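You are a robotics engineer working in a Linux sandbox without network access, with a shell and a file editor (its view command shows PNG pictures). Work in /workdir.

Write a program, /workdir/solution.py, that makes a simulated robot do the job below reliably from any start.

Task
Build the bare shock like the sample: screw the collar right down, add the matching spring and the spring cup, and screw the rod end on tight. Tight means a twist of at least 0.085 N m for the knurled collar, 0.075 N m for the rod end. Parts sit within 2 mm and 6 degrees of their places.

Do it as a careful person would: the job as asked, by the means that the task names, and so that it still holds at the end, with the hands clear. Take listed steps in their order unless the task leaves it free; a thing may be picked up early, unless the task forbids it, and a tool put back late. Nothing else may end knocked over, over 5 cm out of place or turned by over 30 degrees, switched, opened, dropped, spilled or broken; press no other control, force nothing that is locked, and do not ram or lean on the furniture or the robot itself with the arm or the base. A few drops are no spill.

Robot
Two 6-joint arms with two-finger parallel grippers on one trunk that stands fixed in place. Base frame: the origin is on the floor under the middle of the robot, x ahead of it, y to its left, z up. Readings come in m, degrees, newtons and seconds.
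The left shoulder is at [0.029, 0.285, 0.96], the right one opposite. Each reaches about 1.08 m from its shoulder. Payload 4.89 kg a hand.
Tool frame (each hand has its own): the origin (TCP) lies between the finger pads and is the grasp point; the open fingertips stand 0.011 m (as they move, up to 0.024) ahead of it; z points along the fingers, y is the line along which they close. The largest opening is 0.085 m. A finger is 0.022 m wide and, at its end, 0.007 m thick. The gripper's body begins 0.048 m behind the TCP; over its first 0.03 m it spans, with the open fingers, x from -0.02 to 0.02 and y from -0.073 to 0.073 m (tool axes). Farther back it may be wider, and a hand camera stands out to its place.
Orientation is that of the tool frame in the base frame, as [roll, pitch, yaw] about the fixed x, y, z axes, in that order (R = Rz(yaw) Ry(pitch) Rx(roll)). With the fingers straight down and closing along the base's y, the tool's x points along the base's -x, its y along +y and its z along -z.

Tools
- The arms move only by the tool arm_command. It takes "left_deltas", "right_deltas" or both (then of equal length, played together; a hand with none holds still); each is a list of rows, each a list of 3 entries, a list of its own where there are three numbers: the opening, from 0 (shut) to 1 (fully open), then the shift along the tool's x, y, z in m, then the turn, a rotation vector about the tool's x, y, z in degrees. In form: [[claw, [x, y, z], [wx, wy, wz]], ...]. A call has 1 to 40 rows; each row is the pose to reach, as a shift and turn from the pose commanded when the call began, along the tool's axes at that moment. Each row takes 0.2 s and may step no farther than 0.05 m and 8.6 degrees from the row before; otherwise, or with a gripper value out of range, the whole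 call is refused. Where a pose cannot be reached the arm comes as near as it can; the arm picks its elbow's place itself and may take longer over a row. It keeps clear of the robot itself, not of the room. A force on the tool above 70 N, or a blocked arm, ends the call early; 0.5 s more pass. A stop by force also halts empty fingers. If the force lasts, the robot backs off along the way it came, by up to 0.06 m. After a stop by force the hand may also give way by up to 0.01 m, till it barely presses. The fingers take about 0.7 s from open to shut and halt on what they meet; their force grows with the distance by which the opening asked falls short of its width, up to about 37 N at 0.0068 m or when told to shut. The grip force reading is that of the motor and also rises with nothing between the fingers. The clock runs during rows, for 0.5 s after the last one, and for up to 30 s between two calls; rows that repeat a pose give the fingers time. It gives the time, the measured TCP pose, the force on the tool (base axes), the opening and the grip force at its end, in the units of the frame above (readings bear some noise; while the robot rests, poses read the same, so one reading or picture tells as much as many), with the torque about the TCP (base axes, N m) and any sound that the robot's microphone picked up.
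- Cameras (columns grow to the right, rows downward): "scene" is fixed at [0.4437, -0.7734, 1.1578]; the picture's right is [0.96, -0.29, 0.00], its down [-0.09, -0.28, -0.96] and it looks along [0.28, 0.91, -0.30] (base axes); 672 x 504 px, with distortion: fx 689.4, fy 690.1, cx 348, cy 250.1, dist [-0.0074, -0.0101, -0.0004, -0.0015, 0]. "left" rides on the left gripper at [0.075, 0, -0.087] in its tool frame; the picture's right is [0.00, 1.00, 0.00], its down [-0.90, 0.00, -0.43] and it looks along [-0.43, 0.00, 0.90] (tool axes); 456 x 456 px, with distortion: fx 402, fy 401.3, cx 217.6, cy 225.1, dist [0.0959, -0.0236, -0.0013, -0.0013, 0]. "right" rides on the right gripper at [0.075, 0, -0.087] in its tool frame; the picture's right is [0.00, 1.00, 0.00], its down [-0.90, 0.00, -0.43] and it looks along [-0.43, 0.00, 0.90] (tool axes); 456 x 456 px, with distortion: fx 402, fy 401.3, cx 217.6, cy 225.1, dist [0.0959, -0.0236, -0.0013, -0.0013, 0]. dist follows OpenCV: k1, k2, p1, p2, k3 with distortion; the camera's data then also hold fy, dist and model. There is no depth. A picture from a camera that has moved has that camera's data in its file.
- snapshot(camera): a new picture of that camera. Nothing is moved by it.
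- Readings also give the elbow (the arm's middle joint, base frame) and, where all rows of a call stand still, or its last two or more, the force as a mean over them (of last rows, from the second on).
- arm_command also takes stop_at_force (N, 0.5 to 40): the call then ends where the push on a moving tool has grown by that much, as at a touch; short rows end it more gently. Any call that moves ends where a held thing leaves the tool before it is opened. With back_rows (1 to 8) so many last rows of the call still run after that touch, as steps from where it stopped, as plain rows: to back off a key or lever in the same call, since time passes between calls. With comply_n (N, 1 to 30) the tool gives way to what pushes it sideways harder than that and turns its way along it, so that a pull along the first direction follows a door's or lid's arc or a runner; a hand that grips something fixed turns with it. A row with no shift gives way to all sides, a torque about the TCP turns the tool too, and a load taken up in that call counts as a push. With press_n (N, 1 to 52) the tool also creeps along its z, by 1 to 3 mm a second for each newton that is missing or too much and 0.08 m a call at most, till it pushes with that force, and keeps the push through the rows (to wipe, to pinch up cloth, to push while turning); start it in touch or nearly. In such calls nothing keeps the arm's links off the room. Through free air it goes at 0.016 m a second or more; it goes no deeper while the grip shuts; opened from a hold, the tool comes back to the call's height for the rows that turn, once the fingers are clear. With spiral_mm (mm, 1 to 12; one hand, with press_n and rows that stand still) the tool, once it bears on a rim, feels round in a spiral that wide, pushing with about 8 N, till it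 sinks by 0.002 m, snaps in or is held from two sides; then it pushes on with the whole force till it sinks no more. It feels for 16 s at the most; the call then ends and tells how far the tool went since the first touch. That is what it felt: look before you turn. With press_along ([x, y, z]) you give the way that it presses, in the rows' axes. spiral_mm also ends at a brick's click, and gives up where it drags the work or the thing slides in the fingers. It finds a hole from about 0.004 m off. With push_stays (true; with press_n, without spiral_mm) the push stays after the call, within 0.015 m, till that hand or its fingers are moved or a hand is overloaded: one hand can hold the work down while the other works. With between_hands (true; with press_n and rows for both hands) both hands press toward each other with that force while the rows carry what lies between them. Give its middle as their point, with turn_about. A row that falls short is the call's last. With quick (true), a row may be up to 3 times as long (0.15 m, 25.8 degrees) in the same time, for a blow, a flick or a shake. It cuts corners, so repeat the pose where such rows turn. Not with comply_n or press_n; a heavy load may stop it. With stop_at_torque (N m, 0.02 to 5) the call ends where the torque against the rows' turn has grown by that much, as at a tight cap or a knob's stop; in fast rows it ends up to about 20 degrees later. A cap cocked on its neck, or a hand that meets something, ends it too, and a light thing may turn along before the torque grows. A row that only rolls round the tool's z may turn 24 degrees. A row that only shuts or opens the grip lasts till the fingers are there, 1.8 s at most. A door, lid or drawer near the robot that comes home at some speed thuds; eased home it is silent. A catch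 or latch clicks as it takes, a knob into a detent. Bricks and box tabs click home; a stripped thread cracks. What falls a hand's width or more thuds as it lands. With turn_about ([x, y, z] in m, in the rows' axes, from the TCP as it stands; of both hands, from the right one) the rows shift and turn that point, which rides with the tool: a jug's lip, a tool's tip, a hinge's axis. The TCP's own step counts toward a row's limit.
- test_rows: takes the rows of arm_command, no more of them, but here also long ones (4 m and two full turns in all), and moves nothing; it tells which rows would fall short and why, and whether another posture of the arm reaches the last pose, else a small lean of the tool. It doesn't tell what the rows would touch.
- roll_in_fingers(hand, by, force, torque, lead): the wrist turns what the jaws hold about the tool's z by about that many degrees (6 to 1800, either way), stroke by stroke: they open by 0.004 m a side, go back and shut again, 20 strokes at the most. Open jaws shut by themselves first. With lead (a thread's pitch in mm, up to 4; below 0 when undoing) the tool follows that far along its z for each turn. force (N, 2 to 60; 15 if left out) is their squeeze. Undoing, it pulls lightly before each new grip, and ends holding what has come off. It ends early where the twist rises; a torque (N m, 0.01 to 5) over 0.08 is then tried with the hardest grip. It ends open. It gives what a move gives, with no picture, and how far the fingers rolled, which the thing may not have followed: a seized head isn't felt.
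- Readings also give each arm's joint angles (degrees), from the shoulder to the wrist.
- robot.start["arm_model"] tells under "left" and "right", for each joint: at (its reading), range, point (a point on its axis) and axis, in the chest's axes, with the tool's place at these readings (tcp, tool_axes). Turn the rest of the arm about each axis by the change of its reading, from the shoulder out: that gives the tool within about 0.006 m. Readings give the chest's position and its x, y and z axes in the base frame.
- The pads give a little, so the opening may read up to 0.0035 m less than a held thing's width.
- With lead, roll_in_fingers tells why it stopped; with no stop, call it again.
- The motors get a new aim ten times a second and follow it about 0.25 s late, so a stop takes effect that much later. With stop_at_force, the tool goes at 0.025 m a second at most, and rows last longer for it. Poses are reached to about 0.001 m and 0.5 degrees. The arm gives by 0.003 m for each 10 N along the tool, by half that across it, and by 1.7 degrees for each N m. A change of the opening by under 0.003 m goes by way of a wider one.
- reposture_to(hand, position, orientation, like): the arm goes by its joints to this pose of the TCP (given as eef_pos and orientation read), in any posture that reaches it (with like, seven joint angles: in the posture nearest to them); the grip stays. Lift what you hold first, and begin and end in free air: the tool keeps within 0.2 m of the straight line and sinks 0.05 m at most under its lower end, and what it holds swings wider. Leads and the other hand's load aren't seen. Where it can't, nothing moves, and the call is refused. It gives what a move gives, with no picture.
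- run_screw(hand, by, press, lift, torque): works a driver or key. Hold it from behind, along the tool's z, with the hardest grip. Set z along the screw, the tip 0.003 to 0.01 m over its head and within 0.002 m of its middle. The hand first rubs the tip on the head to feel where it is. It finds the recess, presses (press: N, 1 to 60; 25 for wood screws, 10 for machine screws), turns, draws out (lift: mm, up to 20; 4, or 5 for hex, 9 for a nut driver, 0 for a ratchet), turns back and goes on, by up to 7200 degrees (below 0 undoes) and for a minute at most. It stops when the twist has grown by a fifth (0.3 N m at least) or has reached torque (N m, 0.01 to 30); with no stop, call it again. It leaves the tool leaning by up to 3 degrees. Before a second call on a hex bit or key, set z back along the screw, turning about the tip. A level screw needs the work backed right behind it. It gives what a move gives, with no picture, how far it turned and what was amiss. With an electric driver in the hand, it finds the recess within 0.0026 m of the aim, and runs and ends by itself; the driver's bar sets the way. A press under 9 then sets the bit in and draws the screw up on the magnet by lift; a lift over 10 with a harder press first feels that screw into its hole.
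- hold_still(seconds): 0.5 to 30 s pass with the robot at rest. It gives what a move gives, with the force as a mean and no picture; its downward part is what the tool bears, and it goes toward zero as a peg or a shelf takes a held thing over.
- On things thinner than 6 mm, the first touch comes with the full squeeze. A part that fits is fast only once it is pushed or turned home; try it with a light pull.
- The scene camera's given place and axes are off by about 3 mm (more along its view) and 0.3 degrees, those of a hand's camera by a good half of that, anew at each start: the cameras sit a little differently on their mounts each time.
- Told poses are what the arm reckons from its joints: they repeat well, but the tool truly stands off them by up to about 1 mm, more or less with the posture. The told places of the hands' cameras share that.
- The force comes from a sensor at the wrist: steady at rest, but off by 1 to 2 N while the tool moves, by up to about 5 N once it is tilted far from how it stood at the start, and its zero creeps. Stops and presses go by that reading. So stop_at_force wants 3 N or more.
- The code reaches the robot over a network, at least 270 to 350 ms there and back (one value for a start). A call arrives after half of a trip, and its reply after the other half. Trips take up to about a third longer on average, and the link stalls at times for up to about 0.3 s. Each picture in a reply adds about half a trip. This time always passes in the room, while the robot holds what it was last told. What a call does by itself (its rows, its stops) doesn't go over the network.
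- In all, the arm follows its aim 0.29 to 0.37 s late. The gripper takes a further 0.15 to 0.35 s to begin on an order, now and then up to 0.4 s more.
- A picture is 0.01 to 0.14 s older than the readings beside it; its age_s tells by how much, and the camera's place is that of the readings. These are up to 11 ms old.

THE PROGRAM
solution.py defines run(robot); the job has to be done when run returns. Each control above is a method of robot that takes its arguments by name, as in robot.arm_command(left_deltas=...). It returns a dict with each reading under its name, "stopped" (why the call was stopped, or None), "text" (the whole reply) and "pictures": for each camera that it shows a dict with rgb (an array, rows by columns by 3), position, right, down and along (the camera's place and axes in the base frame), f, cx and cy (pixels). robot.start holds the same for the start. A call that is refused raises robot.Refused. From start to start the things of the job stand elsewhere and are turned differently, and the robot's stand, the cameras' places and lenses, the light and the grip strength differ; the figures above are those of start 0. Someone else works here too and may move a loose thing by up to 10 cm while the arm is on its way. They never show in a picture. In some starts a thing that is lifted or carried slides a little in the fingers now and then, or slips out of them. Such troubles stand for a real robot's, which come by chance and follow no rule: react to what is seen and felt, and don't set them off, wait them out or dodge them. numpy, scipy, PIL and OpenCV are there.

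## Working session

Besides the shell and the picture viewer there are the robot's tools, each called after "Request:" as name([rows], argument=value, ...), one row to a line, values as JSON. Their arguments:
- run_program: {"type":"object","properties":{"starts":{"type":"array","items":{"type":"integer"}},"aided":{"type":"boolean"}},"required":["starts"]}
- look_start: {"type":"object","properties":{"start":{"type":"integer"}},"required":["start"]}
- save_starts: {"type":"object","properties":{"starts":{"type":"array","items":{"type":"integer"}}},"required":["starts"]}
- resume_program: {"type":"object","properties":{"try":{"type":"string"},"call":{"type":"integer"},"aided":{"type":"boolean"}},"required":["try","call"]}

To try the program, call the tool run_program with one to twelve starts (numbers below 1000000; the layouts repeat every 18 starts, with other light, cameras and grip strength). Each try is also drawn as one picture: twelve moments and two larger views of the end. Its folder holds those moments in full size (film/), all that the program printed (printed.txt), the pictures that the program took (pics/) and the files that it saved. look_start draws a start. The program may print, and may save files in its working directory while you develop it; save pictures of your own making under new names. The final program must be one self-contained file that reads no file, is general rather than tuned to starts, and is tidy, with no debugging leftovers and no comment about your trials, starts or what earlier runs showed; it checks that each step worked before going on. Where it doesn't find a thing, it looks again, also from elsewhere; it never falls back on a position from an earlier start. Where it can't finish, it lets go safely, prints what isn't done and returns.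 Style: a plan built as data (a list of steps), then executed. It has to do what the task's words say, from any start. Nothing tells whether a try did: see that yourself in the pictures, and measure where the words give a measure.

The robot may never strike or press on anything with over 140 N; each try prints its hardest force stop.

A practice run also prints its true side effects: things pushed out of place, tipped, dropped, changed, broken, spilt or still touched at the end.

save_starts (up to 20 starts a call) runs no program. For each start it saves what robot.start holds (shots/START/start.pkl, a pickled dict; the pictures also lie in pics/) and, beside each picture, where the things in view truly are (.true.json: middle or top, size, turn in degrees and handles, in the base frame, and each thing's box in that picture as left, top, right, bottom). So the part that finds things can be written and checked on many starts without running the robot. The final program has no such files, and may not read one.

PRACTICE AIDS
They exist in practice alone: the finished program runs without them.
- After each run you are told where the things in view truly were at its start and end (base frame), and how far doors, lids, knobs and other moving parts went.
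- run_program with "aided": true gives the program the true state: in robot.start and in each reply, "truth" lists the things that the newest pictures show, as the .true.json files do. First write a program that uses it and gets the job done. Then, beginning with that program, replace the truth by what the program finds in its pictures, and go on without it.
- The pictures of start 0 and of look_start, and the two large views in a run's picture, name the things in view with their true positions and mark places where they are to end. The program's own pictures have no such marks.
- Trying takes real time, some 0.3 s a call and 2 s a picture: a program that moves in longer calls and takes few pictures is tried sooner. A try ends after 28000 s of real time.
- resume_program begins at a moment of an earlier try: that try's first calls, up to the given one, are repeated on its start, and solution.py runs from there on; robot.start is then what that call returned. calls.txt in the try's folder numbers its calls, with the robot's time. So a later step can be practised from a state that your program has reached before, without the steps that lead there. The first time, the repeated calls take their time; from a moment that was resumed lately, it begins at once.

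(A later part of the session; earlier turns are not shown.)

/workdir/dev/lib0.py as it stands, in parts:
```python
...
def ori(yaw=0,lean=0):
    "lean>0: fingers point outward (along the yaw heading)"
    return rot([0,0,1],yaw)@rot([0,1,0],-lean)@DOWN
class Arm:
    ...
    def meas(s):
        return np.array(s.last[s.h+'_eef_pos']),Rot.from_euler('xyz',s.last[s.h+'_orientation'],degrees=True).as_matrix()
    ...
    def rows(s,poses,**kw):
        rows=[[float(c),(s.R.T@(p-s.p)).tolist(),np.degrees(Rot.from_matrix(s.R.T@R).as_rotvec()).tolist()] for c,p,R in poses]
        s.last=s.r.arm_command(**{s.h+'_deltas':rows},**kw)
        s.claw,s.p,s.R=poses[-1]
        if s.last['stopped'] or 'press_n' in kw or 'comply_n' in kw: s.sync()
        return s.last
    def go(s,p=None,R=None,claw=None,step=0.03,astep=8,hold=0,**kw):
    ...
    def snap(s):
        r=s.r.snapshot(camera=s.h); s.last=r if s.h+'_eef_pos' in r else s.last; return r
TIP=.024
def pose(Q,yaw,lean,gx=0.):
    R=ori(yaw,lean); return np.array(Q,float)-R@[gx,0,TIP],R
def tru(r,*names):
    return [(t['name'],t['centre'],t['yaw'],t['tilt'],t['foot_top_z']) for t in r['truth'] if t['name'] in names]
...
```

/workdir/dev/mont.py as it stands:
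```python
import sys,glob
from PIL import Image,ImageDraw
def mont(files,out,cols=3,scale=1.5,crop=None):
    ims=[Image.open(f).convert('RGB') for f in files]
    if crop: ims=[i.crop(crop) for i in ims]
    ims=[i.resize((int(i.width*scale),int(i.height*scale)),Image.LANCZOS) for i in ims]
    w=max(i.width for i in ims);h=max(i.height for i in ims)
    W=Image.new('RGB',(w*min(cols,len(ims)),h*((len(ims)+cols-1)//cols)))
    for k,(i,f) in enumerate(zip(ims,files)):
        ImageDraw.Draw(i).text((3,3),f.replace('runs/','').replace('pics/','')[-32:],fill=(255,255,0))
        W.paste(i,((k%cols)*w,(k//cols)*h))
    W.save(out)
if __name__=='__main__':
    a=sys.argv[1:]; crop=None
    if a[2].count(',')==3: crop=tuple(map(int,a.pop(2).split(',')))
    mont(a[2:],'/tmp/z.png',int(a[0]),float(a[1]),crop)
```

```bash
cd /workdir; d=$(ls -d runs/*|tail -1); cut -c1-175 $d/printed.txt | head -64
```

```text
   err [0.17 0.03 0.19] [ 0.16 -0.32  0.26]
   err [0.17 0.03 0.09] [ 0.16 -0.32  0.26]
   err [0.17 0.03 0.09] [ 0.16 -0.32  0.26]
   err [0.17 0.03 0.09] [ 0.16 -0.32  0.26]
grip t 17.0 p [0.8503, -0.1091, 0.7673] o [179.8, 12.7, -120.3] F [0.4, -0.4, 0.7] T [0.03, 0.08, 0.01] w 0.0248 gf 36.3 stop None
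   err [ 0.31 -0.03 -0.03] [ 0.03 -0.09 -0.  ]
   err [ 0.35  0.08 -0.02] [ 0.07 -0.19 -0.  ]
   err [ 0.35  0.08 -0.02] [ 0.07 -0.19 -0.  ]
   err [-0.95 -0.62 -0.12] [ 0.07 -0.19 -0.  ]
   err [0.05 0.18 0.08] [ 0.07 -0.19 -0.  ]
   err [-0.05  0.18 -0.02] [ 0.07 -0.19 -0.  ]
   err [-0.05  0.18  0.08] [ 0.07 -0.19 -0.  ]
   err [-0.15 -1.12 -0.22] [ 0.07 -0.19 -0.  ]
down t 44.1 p [0.8233, -0.0317, 0.81] o [180.0, 12.8, -160.0] F [1.9, -2.1, 1.0] T [0.22, 0.19, 0.07] w 0.0248 gf 35.9 stop stopped in row 33 (right hand): the force on the to
[('knurled collar', [0.826, -0.03, 0.785], -120.0, 0, [0.781, 0.789]), ('shock stand', [0.826, -0.03, 0.785], -90.0, 0, [0.74, 0.83])]
open t 46.6 p [0.8234, -0.0317, 0.81] o [180.0, 12.8, -160.0] F [1.3, -1.6, 0.5] T [0.23, 0.18, 0.07] w 0.0355 gf 0.1 stop None
turn 0 t 52.9 p [0.8191, -0.034, 0.8022] o [-179.6, 20.3, -153.0] F [1.7, -4.7, 0.1] T [0.41, 0.12, 0.14] w 0.0248 gf 28.4 stop stopped in row 7 (right hand): the torque grew 
[('knurled collar', [0.825, -0.03, 0.785], -158.0, 0, [0.781, 0.789]), ('shock stand', [0.825, -0.03, 0.785], -90.0, 0, [0.74, 0.83])]
turn 1 t 62.3 p [0.8184, -0.0331, 0.8027] o [-179.8, 20.2, -162.3] F [2.5, -3.6, 0.0] T [0.28, 0.21, 0.12] w 0.0248 gf 21.9 stop stopped in row 7 (right hand): the torque grew
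[('knurled collar', [0.825, -0.03, 0.785], 155.0, 0, [0.781, 0.789]), ('shock stand', [0.825, -0.03, 0.785], -90.0, 0, [0.74, 0.83])]
turn 2 t 71.3 p [0.8187, -0.0323, 0.8022] o [179.9, 20.0, -168.1] F [2.4, -4.3, 0.3] T [0.43, 0.24, 0.14] w 0.0248 gf 28.7 stop stopped in row 8 (right hand): the torque grew 
[('knurled collar', [0.825, -0.03, 0.784], 101.0, 0, [0.78, 0.788]), ('shock stand', [0.825, -0.03, 0.785], -90.0, 0, [0.74, 0.83])]
turn 3 t 80.1 p [0.8192, -0.034, 0.802] o [-179.8, 20.0, -153.1] F [2.4, -4.1, 0.1] T [0.37, 0.22, 0.14] w 0.0248 gf 28.8 stop stopped in row 7 (right hand): the torque grew b
[('knurled collar', [0.825, -0.03, 0.784], 63.0, 0, [0.78, 0.788]), ('shock stand', [0.825, -0.03, 0.785], -90.0, 0, [0.74, 0.83])]
turn 4 t 88.7 p [0.8188, -0.0342, 0.8019] o [-179.6, 20.0, -153.0] F [2.4, -4.5, 0.8] T [0.42, 0.23, 0.16] w 0.0248 gf 28.7 stop stopped in row 6 (right hand): the torque grew
[('knurled collar', [0.825, -0.03, 0.784], 25.0, 0, [0.78, 0.788]), ('shock stand', [0.825, -0.03, 0.785], -90.0, 0, [0.74, 0.83])]
turn 5 t 98.3 p [0.8192, -0.033, 0.8014] o [179.7, 20.1, -161.4] F [2.3, -4.0, 0.3] T [0.4, 0.21, 0.14] w 0.0248 gf 22.5 stop stopped in row 7 (right hand): the torque grew by
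[('knurled collar', [0.825, -0.03, 0.784], -22.0, 0, [0.78, 0.788]), ('shock stand', [0.825, -0.03, 0.785], -90.0, 0, [0.74, 0.83])]
turn 6 t 107.3 p [0.8186, -0.0331, 0.8006] o [-180.0, 20.0, -161.4] F [1.8, -5.0, -0.3] T [0.42, 0.16, 0.11] w 0.0248 gf 28.4 stop stopped in row 7 (right hand): the torque gr
[('knurled collar', [0.825, -0.03, 0.784], -68.0, 0, [0.78, 0.788]), ('shock stand', [0.825, -0.03, 0.785], -90.0, 0, [0.74, 0.83])]
turn 7 t 117.4 p [0.8182, -0.0323, 0.8013] o [-179.8, 20.3, -167.6] F [2.1, -4.2, 0.8] T [0.44, 0.1, 0.13] w 0.0248 gf 22.2 stop stopped in row 8 (right hand): the torque grew
[('knurled collar', [0.825, -0.03, 0.784], -120.0, 0, [0.78, 0.788]), ('shock stand', [0.825, -0.03, 0.785], -90.0, 0, [0.74, 0.83])]
turn 8 t 126.0 p [0.8208, -0.0357, 0.8004] o [-180.0, 19.9, -134.5] F [1.4, -3.1, 0.0] T [0.33, 0.09, 0.07] w 0.0248 gf 28.9 stop stopped in row 4 (right hand): the torque gre
[('knurled collar', [0.825, -0.03, 0.784], -140.0, 0, [0.78, 0.788]), ('shock stand', [0.825, -0.03, 0.785], -90.0, 0, [0.74, 0.83])]
turn 9 t 134.0 p [0.8188, -0.0341, 0.8003] o [-179.9, 20.0, -152.7] F [2.5, -4.6, -0.1] T [0.47, 0.18, 0.14] w 0.0248 gf 28.2 stop stopped in row 6 (right hand): the torque gr
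[('knurled collar', [0.825, -0.03, 0.784], -178.0, 0, [0.78, 0.788]), ('shock stand', [0.825, -0.03, 0.785], -90.0, 0, [0.74, 0.83])]
turn 10 t 142.3 p [0.8196, -0.0347, 0.7997] o [-179.8, 20.1, -144.6] F [1.7, -3.0, 0.1] T [0.32, 0.16, 0.11] w 0.0248 gf 21.9 stop stopped in row 5 (right hand): the torque gr
[('knurled collar', [0.825, -0.03, 0.783], 153.0, 0, [0.779, 0.787]), ('shock stand', [0.825, -0.03, 0.785], -90.0, 0, [0.74, 0.83])]
turn 11 t 152.0 p [0.8183, -0.0311, 0.7998] o [-179.7, 20.4, -177.0] F [2.7, -3.5, 1.2] T [0.39, 0.16, 0.15] w 0.0248 gf 28.5 stop stopped in row 9 (right hand): the torque gr
[('knurled collar', [0.825, -0.03, 0.783], 90.0, 0, [0.779, 0.787]), ('shock stand', [0.825, -0.03, 0.785], -90.0, 0, [0.74, 0.83])]
turn 12 t 161.0 p [0.8194, -0.0344, 0.7996] o [-179.9, 20.0, -147.3] F [2.2, -4.3, 0.9] T [0.3, 0.14, 0.11] w 0.0248 gf 28.3 stop stopped in row 7 (right hand): the torque gre
[('knurled collar', [0.825, -0.03, 0.783], 58.0, 0, [0.779, 0.787]), ('shock stand', [0.825, -0.03, 0.785], -90.0, 0, [0.74, 0.83])]
turn 13 t 170.8 p [0.8187, -0.0337, 0.7988] o [-179.8, 20.1, -155.8] F [2.0, -3.4, -0.1] T [0.41, 0.28, 0.14] w 0.0248 gf 22.5 stop stopped in row 7 (right hand): the torque g
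[('knurled collar', [0.825, -0.03, 0.783], 17.0, 0, [0.779, 0.787]), ('shock stand', [0.825, -0.03, 0.785], -90.0, 0, [0.74, 0.83])]
turn 14 t 181.0 p [0.8179, -0.032, 0.7987] o [-179.7, 20.1, -168.8] F [1.7, -4.3, 0.0] T [0.44, 0.1, 0.15] w 0.0248 gf 22.0 stop stopped in row 8 (right hand): the torque grew
[('knurled collar', [0.825, -0.03, 0.783], -37.0, 0, [0.779, 0.787]), ('shock stand', [0.825, -0.03, 0.785], -90.0, 0, [0.74, 0.83])]
turn 15 t 191.2 p [0.8184, -0.0322, 0.7983] o [-179.9, 20.0, -167.5] F [1.7, -4.6, -0.2] T [0.41, 0.14, 0.12] w 0.0248 gf 21.9 stop stopped in row 8 (right hand): the torque g
[('knurled collar', [0.825, -0.03, 0.783], -90.0, 0, [0.779, 0.787]), ('shock stand', [0.825, -0.03, 0.785], -90.0, 0, [0.74, 0.83])]
turn 16 t 200.7 p [0.8183, -0.0336, 0.7978] o [-180.0, 20.2, -156.8] F [1.5, -4.5, -0.6] T [0.41, 0.16, 0.14] w 0.0248 gf 21.7 stop stopped in row 7 (right hand): the torque g
[('knurled collar', [0.825, -0.03, 0.783], -132.0, 0, [0.779, 0.787]), ('shock stand', [0.825, -0.03, 0.785], -90.0, 0, [0.74, 0.83])]
turn 17 t 210.2 p [0.819, -0.0341, 0.7977] o [-179.8, 20.3, -153.3] F [1.4, -2.9, 0.1] T [0.37, 0.19, 0.15] w 0.0248 gf 21.6 stop stopped in row 6 (right hand): the torque gre
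[('knurled collar', [0.825, -0.03, 0.782], -170.0, 0, [0.778, 0.786]), ('shock stand', [0.825, -0.03, 0.785], -90.0, 0, [0.74, 0.83])]
turn 18 t 219.0 p [0.8198, -0.0349, 0.797] o [179.9, 19.7, -143.8] F [0.6, -3.8, -0.1] T [0.39, 0.11, 0.13] w 0.0248 gf 22.4 stop stopped in row 6 (right hand): the torque gre
[('knurled collar', [0.825, -0.03, 0.782], 162.0, 0, [0.778, 0.786]), ('shock stand', [0.825, -0.03, 0.785], -91.0, 0, [0.74, 0.83])]
turn 19 t 227.9 p [0.8189, -0.0338, 0.7975] o [179.9, 20.0, -153.9] F [2.2, -4.6, 0.0] T [0.42, 0.22, 0.14] w 0.0248 gf 21.9 stop stopped in row 7 (right hand): the torque gre
[('knurled collar', [0.825, -0.03, 0.782], 122.0, 0, [0.778, 0.786]), ('shock stand', [0.825, -0.03, 0.785], -91.0, 0, [0.74, 0.83])]
turn 20 t 237.6 p [0.8181, -0.0323, 0.7967] o [-180.0, 20.2, -167.9] F [1.1, -3.9, 0.1] T [0.39, 0.16, 0.12] w 0.0248 gf 21.8 stop stopped in row 8 (right hand): the torque gr
[('knurled collar', [0.825, -0.03, 0.782], 68.0, 0, [0.778, 0.786]), ('shock stand', [0.825, -0.03, 0.785], -91.0, 0, [0.74, 0.83])]
turn 21 t 247.4 p [0.8188, -0.0341, 0.7972] o [180.0, 20.1, -154.4] F [1.6, -3.8, 0.5] T [0.37, 0.26, 0.13] w 0.0248 gf 22.2 stop stopped in row 6 (right hand): the torque gre
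[('knurled collar', [0.825, -0.03, 0.782], 29.0, 0, [0.778, 0.786]), ('shock stand', [0.825, -0.03, 0.785], -91.0, 0, [0.74, 0.83])]
turn 22 t 258.0 p [0.8182, -0.0311, 0.7971] o [-179.7, 20.3, -176.2] F [2.8, -3.7, -0.1] T [0.31, 0.21, 0.13] w 0.0248 gf 22.3 stop stopped in row 9 (right hand): the torque g
[('knurled collar', [0.825, -0.03, 0.782], -32.0, 0, [0.778, 0.786]), ('shock stand', [0.825, -0.03, 0.785], -91.0, 0, [0.74, 0.83])]
turn 23 t 268.3 p [0.8179, -0.0313, 0.7968] o [179.9, 20.1, -177.1] F [2.1, -5.7, 0.2] T [0.55, 0.19, 0.16] w 0.0248 gf 21.7 stop stopped in row 9 (right hand): the torque gre
[('knurled collar', [0.825, -0.03, 0.781], -95.0, 0, [0.777, 0.785]), ('shock stand', [0.825, -0.03, 0.785], -91.0, 0, [0.74, 0.83])]
```

```bash
cd /workdir; cat > dev/e4.py <<'E'
def run(robot):
    a=Arm(robot,'right')
    P=np.array([.80,-.10,.88]); R=ori(20,0)
    a.go(P,R,claw=.3,hold=2)
    def e(): return tuple(((a.meas()[0]-P)*1000).round(1).tolist())
    out=[]
    for k in range(9): a.go(P+[0,.0003*k,0],hold=1); out.append(e())
    print('ramp y',out); out=[]
    for k in range(8,-1,-2): a.go(P+[0,.0003*k,0],hold=1); out.append(e())
    print('back y',out); out=[]
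    for k in range(9): a.go(P+[.0003*k,0,0],hold=1); out.append(e())
    print('ramp x',out); out=[]
    for k in range(7):
        T=P+[.0002*k,.0002*k,0]; a.rows([(.3,T+[0,0,.006],R)]*2+[(.3,T,R)]*3); out.append(e())
    print('from above',out); out=[]
    for k in range(7):
        T=P+[.0002*k,.0002*k,0]; a.rows([(.3,T+[-.004,-.004,0.004],R)]*2+[(.3,T,R)]*3); out.append(e())
    print('from side',out); out=[]
    for k in range(7):
        T=P+[.0002*k,.0002*k,0]; a.rows([(.3,T+np.array([1,1,0])*s*.001,R) for s in (3,-2,1.5,-1,.7,-.4,0,0)]); out.append(e())
    print('dither',out); out=[]
    for k in range(4): a.last=robot.hold_still(seconds=2); out.append(e())
    print('wait',out); out=[]
    for k in range(8): a.go(a.p-[0,0,.002],step=.001); out.append(e())
    print('down',out)
    t=a.last['time']
    a.go(R=ori(160,0),astep=23.9); print(a.last['time']-t,a.last['right_orientation'],a.last['right_joint angles'],e()); t=a.last['time']
    a.rows([(.3,a.p,ori(160-23*k,0)) for k in range(1,14)],stop_at_torque=.04); print(a.last['time']-t,a.last['right_orientation'],a.last['right_joint angles'],a.last['stopped'],e()); t=a.last['time']
    a.rows([(.4,a.p,a.R)]+[(.4,a.p,ori(-139+23*k,0)) for k in range(1,14)]+[(.3,a.p,ori(160,0))]); print(a.last['time']-t,a.last['right_orientation'],a.last['right_joint angles'],e()); t=a.last['time']
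E
cat dev/lib0.py dev/e4.py > solution.py
```

```text
(no output)
```

Request:
run_program(starts=[6])

```text
start 6: the program ran to its end; ended at 116 s after 60 calls; force stops 0; side effects: none; picture: runs/005_start6/film.png
truly, at the start (base frame, m): blue coil spring middle [0.79, 0.072, 0.756], turned 161.0 degrees; spring cup middle [0.851, 0.015, 0.745], turned -106.0 degrees; knurled collar middle [0.824, -0.04, 0.744], turned -161.0 degrees; rod end middle [0.813, 0.0, 0.752], turned 116.0 degrees; left tow shackle middle [0.872, -0.36, 0.827], turned to 0.0 degrees (shut 0.0, open 100.0); left front truck wheel middle [0.804, -0.456, 0.793], turned to 0.0 degrees (shut 0.0, open 360.0); right tow shackle middle [0.928, -0.36, 0.827], turned to 0.0 degrees (shut 0.0, open 100.0); sandpaper sheet middle [0.883, -0.296, 0.741], its own corners [[0.906, -0.244, 0.74], [0.827, -0.287, 0.74], [0.86, -0.348, 0.74], [0.939, -0.306, 0.74]], 100% lying open; temperature dial middle [0.962, -0.302, 0.816], turned to 0.0 degrees (shut 0.0, open 240.0)
truly, at the end (base frame, m): blue coil spring middle [0.79, 0.072, 0.756], turned 161.0 degrees; spring cup middle [0.851, 0.015, 0.745], turned -106.0 degrees; knurled collar middle [0.824, -0.04, 0.744], turned -161.0 degrees; rod end middle [0.813, 0.0, 0.752], turned 116.0 degrees; shock stand middle [0.926, -0.03, 0.785], turned -90.0 degrees; yellow coil spring middle [0.837, 0.058, 0.756], turned -20.0 degrees; sandpaper sheet middle [0.883, -0.296, 0.741], its own corners [[0.906, -0.244, 0.74], [0.827, -0.287, 0.74], [0.86, -0.348, 0.74], [0.939, -0.306, 0.74]], 100% lying open; sample shock middle [0.926, 0.105, 0.794], turned -90.0 degrees; temperature dial middle [0.962, -0.302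, 0.816], turned to 0.0 degrees (shut 0.0, open 240.0); iron cord middle [1.034, -0.175, 0.748]; soldering station middle [1.067, -0.3, 0.794], turned -90.0 degrees; steering wheel middle [1.096, -0.005, 0.789], turned to -0.0 degrees (shut -35.0, open 35.0); transmitter power switch middle [1.078, 0.042, 0.78], turned to -12.0 degrees (shut -12.0, open 12.0); soldering iron middle [1.152, -0.115, 0.788], turned -90.0 degrees; radio transmitter middle [1.107, 0.036, 0.788], turned -86.0 degrees; throttle lever middle [1.09, 0.079, 0.796], slid to -0.0 (shut -0.022, open 0.022)
truly, parts that move: left tow shackle turns from 0 (shut) to 100 (open) degrees: 0 at the start, 0 to 0 on the way, 0 at the end; left front truck wheel turns from 0 (shut) to 360 (open) degrees: 0 at the start, 0 to 0 on the way, 0 at the end; right tow shackle turns from 0 (shut) to 100 (open) degrees: 0 at the start, 0 to 0 on the way, 0 at the end; temperature dial turns from 0 (shut) to 240 (open) degrees: 0 at the start, 0 to 0 on the way, 0 at the end; soldering station switch turns from -12 (shut) to 12 (open) degrees: -12 at the start, -12 to -12 on the way, -12 at the end; steering wheel turns from -35 (shut) to 35 (open) degrees: -0 at the start, -0 to -0 on the way, -0 at the end; transmitter power switch turns from -12 (shut) to 12 (open) degrees: -12 at the start, -12 to -12 on the way, -12 at the end; throttle lever slides from -22 (shut) to 22 (open) mm: -0 at the start, -0 to -0 on the way, -0 at the end
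ramp y [(-0.1, 0.1, -0.5), (-0.1, 0.1, -0.5), (-0.1, 0.1, -0.4), (0.6, 0.5, -0.4), (-0.4, 1.5, -0.3), (-0.4, 1.4, -0.3), (-0.4, 1.4, -0.3), (-0.4, 1.4, -0.3), (-0.4, 3.1, -0.3)]
back y [(-0.3, 3.0, -0.2), (0.6, 2.1, -0.1), (-0.1, 1.2, -0.1), (0.7, 0.8, 0.1), (-0.2, 0.0, -0.1)]
ramp x [(-0.2, 0.0, -0.1), (-0.2, 0.0, 0.0), (-0.2, 0.0, 0.0), (1.2, -0.2, -0.1), (1.1, -0.2, 0.0), (1.2, -0.2, 0.0), (1.1, -0.2, 0.0), (2.5, -0.2, 0.0), (2.6, -0.2, 0.1)]
from above [(0.2, -0.3, 0.1), (0.3, -0.2, -0.2), (0.5, 0.7, -0.2), (0.3, 0.6, -0.3), (1.2, 0.8, -0.2), (1.0, 0.7, 0.0), (1.5, 1.2, 0.4)]
from side [(0.3, -0.1, -0.6), (0.2, 0.0, -0.3), (0.9, 0.9, -0.3), (0.8, 0.9, -0.2), (0.8, 0.9, -0.4), (1.5, 1.4, -0.4), (1.7, 1.3, 0.0)]
dither [(0.4, -0.1, -0.2), (0.8, 0.4, -0.6), (0.9, 0.0, -0.1), (1.1, 0.1, -0.5), (1.8, 1.2, -0.5), (1.7, 0.7, -0.4), (2.2, 1.7, -0.3)]
wait [(2.2, 1.7, -0.2), (2.2, 1.7, -0.3), (2.2, 1.7, -0.3), (2.2, 1.7, -0.2)]
down [(2.4, 1.7, -2.0), (2.4, 1.8, -3.8), (2.1, 1.7, -6.5), (2.0, 1.7, -8.0), (2.0, 1.5, -10.0), (2.0, 1.8, -11.8), (2.2, 1.8, -13.7), (2.1, 1.8, -16.0)]
2.200000000000003 [179.8, 0.0, -19.6] [14.0, 50.3, 0.0, 58.4, 108.6, 90.2, -146.4] (2.1, 1.7, -16.2)
4.0 [-179.9, 0.1, 41.0] [13.9, 50.3, 0.0, 58.4, 108.5, 89.9, 152.9] None (2.1, 1.6, -16.2)
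5.199999999999989 [179.8, 0.3, -20.0] [13.9, 50.4, 0.0, 58.1, 108.2, 90.0, -146.1] (2.3, 1.5, -16.1)
```

```bash
cd /workdir; cat >> dev/lib0.py <<'E'
def brief(a,tag):
    L=a.last;h=a.h;p,R=a.meas();q=(p+R@[0,0,TIP])*1000
    print(f"{tag} t{L['time']:.0f} Q{q.round(1).tolist()} yaw{np.degrees(np.arctan2(-R[0,1],R[1,1])):.0f} F{L[h+'_ft_force']} tz{np.dot(L[h+'_ft_torque'],R[:,2]):.2f} w{L[h+'_grip_width']} g{L[h+'_grip_force']:.0f}",(L['stopped'] or '')[15:60], [v for k,v in L.items() if 'sound' in k or 'hear' in k] or '')
def yawof(a): return a.last[a.h+'_joint angles'][0]-a.last[a.h+'_joint angles'][6]
def precise(a,Q,yaw,lean=0,tol=.0002,n=5):
    p,R=pose(Q,yaw,lean); T=p.copy()
    for i in range(n):
        a.rows([(a.claw,T+[0,0,.004],R)]*2+[(a.claw,T,R)]*3)
        m,Rm=a.meas(); e=np.array(Q)-(m+Rm@[0,0,TIP]); e[2]=0
        if np.abs(e).max()<=tol: break
        T=T+.6*e
def roll(a,y0,y1,claw,dz=0,pre=0,post=None,step=23,**kw):
    n=int(np.ceil(abs(y1-y0)/step)); p=a.p.copy()
    P=[(claw,a.p,a.R)]*pre+[(claw,p+[0,0,dz*k/n],ori(y0+(y1-y0)*k/n,0)) for k in range(1,n+1)]
    if post is not None: P.append((post,*P[-1][1:]))
    return a.rows(P,**kw)
def screw(a,S,z,zmin,shut,opn,pitch,name,nmax,y):
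    for k in range(nmax):
        roll(a,y,-135,shut,dz=-pitch*(y+135)/360,stop_at_torque=.06); brief(a,f'turn{k}')
        st=a.last['stopped']; y1=yawof(a)
        if st:
            a.go(hold=2); brief(a,'rest')
            roll(a,y1,y1-10,shut,step=3); brief(a,'more'); y1-=10
        z=max(zmin,z-pitch*(y-y1)/360)
        a.go(claw=opn); a.go(pose([*S,z],0,0)[0])
        if st: print(tru(a.snap(),name,'shock stand')); roll(a,y1,0,opn); a.snap(); return
        roll(a,y1,165,opn); y=165
        if k%2==0: print(tru(a.snap(),name,'shock stand'))
        a.go(claw=shut)
def pick(a,C,z,opn,shut,y=0):
    a.go(a.p*[1,1,0]+[0,0,.89],claw=opn); a.go(*pose([*C,.865],y+90,0)); a.go(*pose([*C,.79],y+90,0)); a.snap()
    a.go(*pose([*C,z],y+90,0),step=.015,hold=1); a.go(claw=shut); brief(a,'g1'); a.go(claw=opn); 
    roll(a,y+90,y,opn); a.snap(); a.go(claw=shut); brief(a,'g2'); a.snap(); a.go(a.p+[0,0,.11]); a.snap()
E
cat > dev/e5.py <<'E'
def run(robot):
    a=Arm(robot,'right'); b=Arm(robot,'left')
    S=np.array([.826,-.03])
    a.go([.78,-.11,.92],ori(0,0),claw=.3); a.go(*pose([*S,.84],0,0)); a.snap()
    a.go(*pose([*S,.79],0,0),hold=1); a.go(claw=.1,hold=1); brief(a,'feel y'); sy=a.meas()[0][1]
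    a.go(claw=.3); roll(a,0,90,.3); a.go(claw=.1,hold=1); brief(a,'feel x'); sx=a.meas()[0][0]; a.go(claw=.3)
    S=np.array([sx,sy])
    pick(a,[.851,-.107],.741,.38,.22,y=20)
    a.go(*pose([*S,.84],20,0)); precise(a,[*S,.815],20); a.snap()
    a.go(a.p-[0,0,.04],step=.002,stop_at_force=4); brief(a,'collar down')
    screw(a,S,.782,.776,.22,.38,.001,'knurled collar',10,20)
    pick(a,[.749,-.038],.752,.36,.19)
    a.go(*pose([*S,.85],0,0)); precise(a,[*S,.825],0); a.snap()
    a.go(a.p-[0,0,.04],step=.002,stop_at_force=4); brief(a,'spring down'); a.go(claw=.36); print(tru(a.snap(),'blue coil spring'))
    def under():
        a.go(*pose([.70,-.03,.95],0,0)); R=ori(-60,85); al=R@[-.43,0,.903]
        b.go(np.array([.70,-.03,.945])-al*.19-R@[.075,0,-.087],R,hold=1); b.snap(); b.go([.6,.15,1.0])
    pick(a,[.715,-.083],.744,.38,.2); under()
    a.go(*pose([*S,.85],0,0))
    for d in (.002,.0013,.0007,0):
        precise(a,[S[0]+d,S[1],.838],0); brief(a,f'cup {d}'); a.snap()
        a.go(a.p-[0,0,.026],step=.0015,stop_at_force=3); brief(a,'  down'); print(tru(a.snap(),'spring cup','shock stand'))
        if a.meas()[0][2]-TIP<.82: break
        a.go(a.p+[0,0,.006])
    a.go(claw=.38); print(tru(a.snap(),'spring cup'))
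    pick(a,[.749,-.149],.747,.3,.05,y=-19); under()
    a.go(*pose([*S,.85],0,0))
    for d in (.002,.0013,.0007,0):
        precise(a,[S[0]+d,S[1],.840],0); brief(a,f'rod {d}'); a.snap()
        a.go(a.p-[0,0,.012],step=.001,stop_at_force=3); brief(a,'  down'); print(tru(a.snap(),'rod end','shock stand'))
        if d: a.go(a.p+[0,0,.006])
    screw(a,S,a.meas()[0][2]-TIP,.829,.05,.3,.0007,'rod end',14,0)
    a.go(a.p+[0,0,.05]); a.go(*pose([S[0]-.03,S[1],.85],0,45)); a.snap()
E
cat dev/lib0.py dev/e5.py > solution.py
```

```text
(no output)
```

Request:
run_program(starts=[0], aided=true)

```text
start 0: the program ran to its end; ended at 451 s after 241 calls; force stops 0; side effects: none; picture: runs/006_start0/film.png
truly, at the start (base frame, m): blue coil spring middle [0.749, -0.038, 0.756], turned -113.0 degrees; spring cup middle [0.715, -0.083, 0.745], turned -104.0 degrees; knurled collar middle [0.851, -0.107, 0.744], turned -81.0 degrees; rod end middle [0.749, -0.149, 0.752], turned 161.0 degrees; yellow coil spring middle [0.737, 0.058, 0.756], turned -20.0 degrees; sample shock middle [0.826, 0.105, 0.794], turned -90.0 degrees; left tow shackle middle [0.772, -0.36, 0.827], turned to 0.0 degrees (shut 0.0, open 100.0); left front truck wheel middle [0.704, -0.456, 0.793], turned to 0.0 degrees (shut 0.0, open 360.0); right tow shackle middle [0.828, -0.36, 0.827], turned to 0.0 degrees (shut 0.0, open 100.0); shock stand middle [0.826, -0.03, 0.785], turned -90.0 degrees; temperature dial middle [0.862, -0.302, 0.816], turned to 0.0 degrees (shut 0.0, open 240.0); sandpaper sheet middle [0.783, -0.296, 0.741], its own corners [[0.806, -0.244, 0.74], [0.727, -0.287, 0.74], [0.76, -0.348, 0.74], [0.839, -0.306, 0.74]], 100% lying open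; throttle lever middle [0.99, 0.079, 0.796], slid to -0.0 (shut -0.022, open 0.022); model truck middle [0.8, -0.61, 0.834], turned -90.0 degrees; transmitter power switch middle [0.978, 0.042, 0.78], turned to -12.0 degrees (shut -12.0, open 12.0); soldering station switch middle [0.844, -0.254, 0.762], turned to -12.0 degrees (shut -12.0, open 12.0)
truly, at the end (base frame, m): blue coil spring middle [0.825, -0.029, 0.8], turned -114.0 degrees; spring cup middle [0.825, -0.029, 0.818], turned -107.0 degrees; knurled collar middle [0.825, -0.029, 0.78], turned -78.0 degrees; rod end middle [0.825, -0.029, 0.835], turned 172.0 degrees; shock stand middle [0.825, -0.029, 0.785], turned -97.0 degrees; yellow coil spring middle [0.737, 0.058, 0.756], turned -20.0 degrees; sample shock middle [0.826, 0.105, 0.794], turned -90.0 degrees; transmitter power switch middle [0.978, 0.042, 0.78], turned to -12.0 degrees (shut -12.0, open 12.0); steering wheel middle [0.996, -0.005, 0.789], turned to -0.0 degrees (shut -35.0, open 35.0); iron cord middle [0.934, -0.175, 0.748]; throttle lever middle [0.99, 0.079, 0.796], slid to -0.0 (shut -0.022, open 0.022); radio transmitter middle [1.007, 0.036, 0.788], turned -86.0 degrees; transmitter battery middle [1.013, 0.045, 0.786], turned -86.0 degrees; soldering iron middle [1.052, -0.115, 0.788], turned -90.0 degrees; soldering station middle [0.967, -0.3, 0.794], turned -90.0 degrees; temperature dial middle [0.862, -0.302, 0.816], turned to 0.0 degrees (shut 0.0, open 240.0)
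truly, parts that move: left tow shackle turns from 0 (shut) to 100 (open) degrees: 0 at the start, 0 to 0 on the way, 0 at the end; left front truck wheel turns from 0 (shut) to 360 (open) degrees: 0 at the start, 0 to 0 on the way, 0 at the end; right tow shackle turns from 0 (shut) to 100 (open) degrees: 0 at the start, 0 to 0 on the way, 0 at the end; temperature dial turns from 0 (shut) to 240 (open) degrees: 0 at the start, 0 to 0 on the way, 0 at the end; throttle lever slides from -22 (shut) to 22 (open) mm: -0 at the start, -0 to -0 on the way, -0 at the end; transmitter power switch turns from -12 (shut) to 12 (open) degrees: -12 at the start, -12 to -12 on the way, -12 at the end; soldering station switch turns from -12 (shut) to 12 (open) degrees: -12 at the start, -12 to -12 on the way, -12 at the end; steering wheel turns from -35 (shut) to 35 (open) degrees: -0 at the start, -0 to -0 on the way, -0 at the end
3 t314 Q[827.9, -30.7, 839.9] yaw-0 F[0.2, -0.3, 0.2] tz0.02 w0.0109 g28  
  down t317 Q[827.9, -30.7, 836.4] yaw-0 F[0.1, -0.3, 1.0] tz0.01 w0.0109 g28 8 (right hand): the force on the tool changed 
[('rod end', [0.827, -0.03, 0.841], 180.0, 0, [0.829, 0.853]), ('shock stand', [0.826, -0.03, 0.785], -95.0, 0, [0.74, 0.83])]
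rod 0.0007 t329 Q[826.5, -30.9, 840.3] yaw0 F[1.1, -0.1, 0.4] tz0.02 w0.0109 g28  
  down t332 Q[826.3, -30.8, 834.3] yaw0 F[-0.4, 0.5, 0.4] tz-0.00 w0.0109 g28 8 (right hand): the force on the tool changed 
[('rod end', [0.826, -0.03, 0.839], 180.0, 0, [0.827, 0.851]), ('shock stand', [0.826, -0.03, 0.785], -95.0, 0, [0.74, 0.83])]
rod 0 t339 Q[826.3, -30.7, 840.4] yaw-0 F[0.7, -0.2, 0.4] tz0.01 w0.0109 g28  
  down t342 Q[826.5, -31.5, 834.8] yaw-0 F[-0.7, -3.2, 0.5] tz0.00 w0.0109 g28 8 (right hand): the force on the tool changed 
[('rod end', [0.826, -0.031, 0.839], 178.0, 0, [0.827, 0.851]), ('shock stand', [0.826, -0.031, 0.785], -95.0, 0, [0.74, 0.83])]
turn0 t345 Q[826.4, -31.5, 834.6] yaw-135 F[-0.9, -2.8, 0.7] tz-0.00 w0.0109 g28  
[('rod end', [0.826, -0.031, 0.839], 43.0, 0, [0.827, 0.851]), ('shock stand', [0.826, -0.031, 0.785], -95.0, 0, [0.74, 0.83])]
turn1 t358 Q[825.8, -30.5, 833.5] yaw-135 F[-2.6, -2.5, 0.2] tz-0.01 w0.0144 g34  
turn2 t372 Q[825.9, -30.2, 833.3] yaw-135 F[-1.7, -3.0, 0.2] tz-0.01 w0.0144 g29  
[('rod end', [0.826, -0.03, 0.838], 162.0, 0, [0.826, 0.849]), ('shock stand', [0.826, -0.03, 0.785], -96.0, 0, [0.74, 0.83])]
turn3 t386 Q[826.0, -30.3, 832.5] yaw-135 F[0.0, -1.1, 0.5] tz-0.01 w0.0109 g30  
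turn4 t398 Q[825.9, -30.0, 832.0] yaw-135 F[-2.0, -2.9, 0.4] tz-0.00 w0.0144 g34  
[('rod end', [0.825, -0.029, 0.836], -78.0, 0, [0.825, 0.848]), ('shock stand', [0.825, -0.029, 0.785], -97.0, 0, [0.74, 0.83])]
turn5 t411 Q[825.7, -30.0, 831.5] yaw-135 F[0.0, -1.0, 0.1] tz-0.01 w0.0144 g28  
turn6 t424 Q[825.7, -30.1, 830.7] yaw-135 F[0.5, -0.9, 0.5] tz0.01 w0.0109 g29  
[('rod end', [0.825, -0.03, 0.835], 42.0, 0, [0.824, 0.847]), ('shock stand', [0.825, -0.03, 0.785], -97.0, 0, [0.74, 0.83])]
turn7 t437 Q[825.7, -29.7, 830.3] yaw-55 F[-1.3, -0.2, -0.2] tz0.07 w0.0144 g27 11 (right hand): the torque grew by the amoun 
rest t439 Q[825.6, -29.8, 830.3] yaw-55 F[-1.4, 0.3, -0.4] tz0.02 w0.0144 g28  
more t441 Q[825.6, -29.7, 830.2] yaw-65 F[-0.1, -0.4, 0.5] tz-0.04 w0.0144 g28  
[('rod end', [0.825, -0.029, 0.835], 172.0, 0, [0.823, 0.847]), ('shock stand', [0.825, -0.029, 0.785], -97.0, 0, [0.74, 0.83])]
```

```bash
cd /workdir; d=$(ls -d runs/*|tail -1); cut -c1-175 $d/printed.txt | head -n -18
```

```text
feel y t10 Q[825.9, -30.6, 790.1] yaw-0 F[0.9, -1.8, 0.9] tz-0.01 w0.0152 g25  
feel x t15 Q[826.3, -30.3, 790.2] yaw90 F[2.8, 0.4, 1.0] tz-0.01 w0.0152 g26  
g1 t26 Q[850.9, -107.1, 740.8] yaw110 F[0.6, 0.2, 0.3] tz0.00 w0.0248 g29  
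g2 t32 Q[851.0, -107.1, 740.7] yaw20 F[0.7, -0.3, 0.1] tz-0.01 w0.0248 g28  
collar down t53 Q[826.5, -30.5, 781.9] yaw20 F[0.0, -0.6, 0.8] tz-0.02 w0.0248 g28 20 (right hand): the force on the tool change 
turn0 t55 Q[826.5, -30.5, 781.2] yaw-135 F[0.8, 0.2, 0.3] tz-0.03 w0.0248 g28  
[('knurled collar', [0.826, -0.03, 0.784], 124.0, 0, [0.78, 0.788]), ('shock stand', [0.826, -0.03, 0.785], -90.0, 0, [0.74, 0.83])]
turn1 t68 Q[826.2, -30.5, 780.3] yaw-135 F[0.9, 0.1, 0.3] tz-0.02 w0.0248 g28  
turn2 t81 Q[826.3, -30.5, 779.8] yaw-135 F[-0.1, -0.1, -0.3] tz0.00 w0.0248 g28  
[('knurled collar', [0.826, -0.03, 0.782], -116.0, 0, [0.778, 0.786]), ('shock stand', [0.826, -0.03, 0.785], -90.0, 0, [0.74, 0.83])]
turn3 t94 Q[826.3, -30.7, 778.8] yaw-135 F[-0.1, 0.0, 0.3] tz-0.02 w0.0248 g28  
turn4 t107 Q[826.5, -30.7, 778.1] yaw-135 F[-0.1, 0.1, 0.4] tz-0.02 w0.0248 g29  
[('knurled collar', [0.826, -0.03, 0.78], 4.0, 0, [0.776, 0.784]), ('shock stand', [0.826, -0.03, 0.785], -90.0, 0, [0.74, 0.83])]
turn5 t118 Q[826.2, -30.7, 778.1] yaw87 F[-0.6, 0.6, 0.6] tz0.07 w0.0248 g29 6 (right hand): the torque grew by the amount 
rest t120 Q[826.2, -30.7, 778.1] yaw89 F[-2.2, 0.2, 0.1] tz0.05 w0.0248 g29  
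more t121 Q[826.2, -30.7, 778.1] yaw80 F[-0.1, 0.3, 0.1] tz-0.12 w0.0248 g29  
[('knurled collar', [0.826, -0.03, 0.78], -75.0, 0, [0.776, 0.784]), ('shock stand', [0.826, -0.03, 0.785], -95.0, 0, [0.74, 0.83])]
g1 t139 Q[749.5, -41.5, 752.4] yaw93 F[-0.1, -0.3, 0.7] tz0.00 w0.02 g14  
g2 t145 Q[749.4, -41.5, 752.4] yaw3 F[0.4, -0.2, 0.2] tz0.01 w0.02 g15  
spring down t165 Q[826.0, -30.5, 796.5] yaw3 F[0.2, 0.0, 0.9] tz-0.01 w0.02 g14 18 (right hand): the force on the tool change 
[('blue coil spring', [0.826, -0.03, 0.8], -112.0, 0, [0.784, 0.816])]
g1 t181 Q[715.5, -82.8, 743.6] yaw90 F[0.7, -0.1, 0.4] tz0.01 w0.0227 g22  
g2 t187 Q[715.4, -82.7, 743.6] yaw-0 F[0.5, -0.2, 0.2] tz0.01 w0.0227 g21  
cup 0.002 t212 Q[828.2, -30.2, 837.8] yaw-0 F[0.9, 0.0, 0.2] tz-0.01 w0.0227 g21  
  down t214 Q[827.6, -30.1, 832.9] yaw-0 F[-0.3, -0.2, 0.4] tz-0.01 w0.0227 g22 6 (right hand): the force on the tool changed 
[('spring cup', [0.828, -0.03, 0.835], -104.0, 0, [0.829, 0.84]), ('shock stand', [0.826, -0.03, 0.785], -95.0, 0, [0.74, 0.83])]
cup 0.0013 t227 Q[827.8, -30.0, 838.6] yaw-0 F[0.1, 0.0, -0.5] tz0.01 w0.0227 g22  
  down t230 Q[827.1, -30.1, 832.0] yaw-0 F[-0.5, 0.1, 0.4] tz-0.00 w0.0227 g22 7 (right hand): the force on the tool changed 
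[('spring cup', [0.827, -0.03, 0.834], -104.0, 0, [0.828, 0.839]), ('shock stand', [0.826, -0.03, 0.785], -95.0, 0, [0.74, 0.83])]
cup 0.0007 t236 Q[826.8, -30.8, 838.1] yaw0 F[0.5, 0.3, -0.1] tz0.00 w0.0227 g22  
  down t239 Q[826.5, -30.3, 831.0] yaw0 F[-0.4, 0.2, -0.5] tz0.00 w0.0227 g22 8 (right hand): the force on the tool changed 
[('spring cup', [0.826, -0.03, 0.833], -103.0, 1, [0.827, 0.838]), ('shock stand', [0.826, -0.03, 0.785], -95.0, 0, [0.74, 0.83])]
cup 0 t251 Q[827.1, -30.6, 838.1] yaw-0 F[0.5, -0.2, 0.0] tz0.00 w0.0227 g22  
  down t256 Q[826.2, -30.4, 816.7] yaw-0 F[0.2, -0.4, 1.2] tz0.01 w0.0227 g21 18 (right hand): the force on the tool change 
[('spring cup', [0.826, -0.03, 0.818], -104.0, 0, [0.813, 0.823]), ('shock stand', [0.826, -0.03, 0.785], -95.0, 0, [0.74, 0.83])]
[('spring cup', [0.826, -0.03, 0.818], -104.0, 0, [0.813, 0.823])]
g1 t270 Q[749.1, -149.0, 746.8] yaw71 F[0.0, -0.2, 0.6] tz0.01 w0.0128 g29  
g2 t276 Q[748.9, -148.8, 747.0] yaw-19 F[0.3, 0.3, 0.6] tz0.01 w0.0109 g28  
rod 0.002 t299 Q[828.2, -30.9, 839.6] yaw-0 F[0.1, -0.1, 0.0] tz-0.01 w0.0109 g28  
  down t302 Q[828.0, -30.9, 836.6] yaw-0 F[0.0, 0.3, 0.2] tz0.00 w0.0109 g29 6 (right hand): the force on the tool changed 
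[('rod end', [0.827, -0.03, 0.841], 180.0, 0, [0.83, 0.853]), ('shock stand', [0.826, -0.03, 0.785], -95.0, 0, [0.74, 0.83])]
rod 0.0013 t314 Q[827.9, -30.7, 839.9] yaw-0 F[0.2, -0.3, 0.2] tz0.02 w0.0109 g28  
  down t317 Q[827.9, -30.7, 836.4] yaw-0 F[0.1, -0.3, 1.0] tz0.01 w0.0109 g28 8 (right hand): the force on the tool changed 
[('rod end', [0.827, -0.03, 0.841], 180.0, 0, [0.829, 0.853]), ('shock stand', [0.826, -0.03, 0.785], -95.0, 0, [0.74, 0.83])]
rod 0.0007 t329 Q[826.5, -30.9, 840.3] yaw0 F[1.1, -0.1, 0.4] tz0.02 w0.0109 g28  
  down t332 Q[826.3, -30.8, 834.3] yaw0 F[-0.4, 0.5, 0.4] tz-0.00 w0.0109 g28 8 (right hand): the force on the tool changed 
[('rod end', [0.826, -0.03, 0.839], 180.0, 0, [0.827, 0.851]), ('shock stand', [0.826, -0.03, 0.785], -95.0, 0, [0.74, 0.83])]
```

```bash
cd /workdir; d=runs/006_start0; ls $d/pics/*.png | xargs -n1 basename | tr '\n' ' '; python3 - <<'E'
import glob,sys
sys.path.insert(0,'dev')
from mont import mont
L=sorted(glob.glob('runs/006_start0/pics/*_left.png'))[1:]
R=sorted(glob.glob('runs/006_start0/pics/*_right.png'))
mont(L+[R[i] for i in (14,15,18,20,27,28,31,33,38,-2)],'/tmp/z.png',4,1.7,(100,150,340,400))
E
```

```text
000_left.png 000_right.png 000_scene.png 004_right.png 017_right.png 023_right.png 025_right.png 028_right.png 037_right.png 045_right.png 061_right.png 076_right.png 084_right.png 086_right.png 091_right.png 097_right.png 099_right.png 102_right.png 110_right.png 114_right.png 119_right.png 125_right.png 127_right.png 129_right.png 133_left.png 142_right.png 144_right.png 152_right.png 154_right.png 159_right.png 161_right.png 169_right.png 171_right.png 173_right.png 178_right.png 183_right.png 186_right.png 188_right.png 191_left.png 200_right.png 202_right.png 210_right.png 212_right.png 220_right.png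 222_right.png 226_right.png 228_right.png 234_right.png 246_right.png 258_right.png 271_right.png 278_right.png 280_right.png 283_right.png 
```

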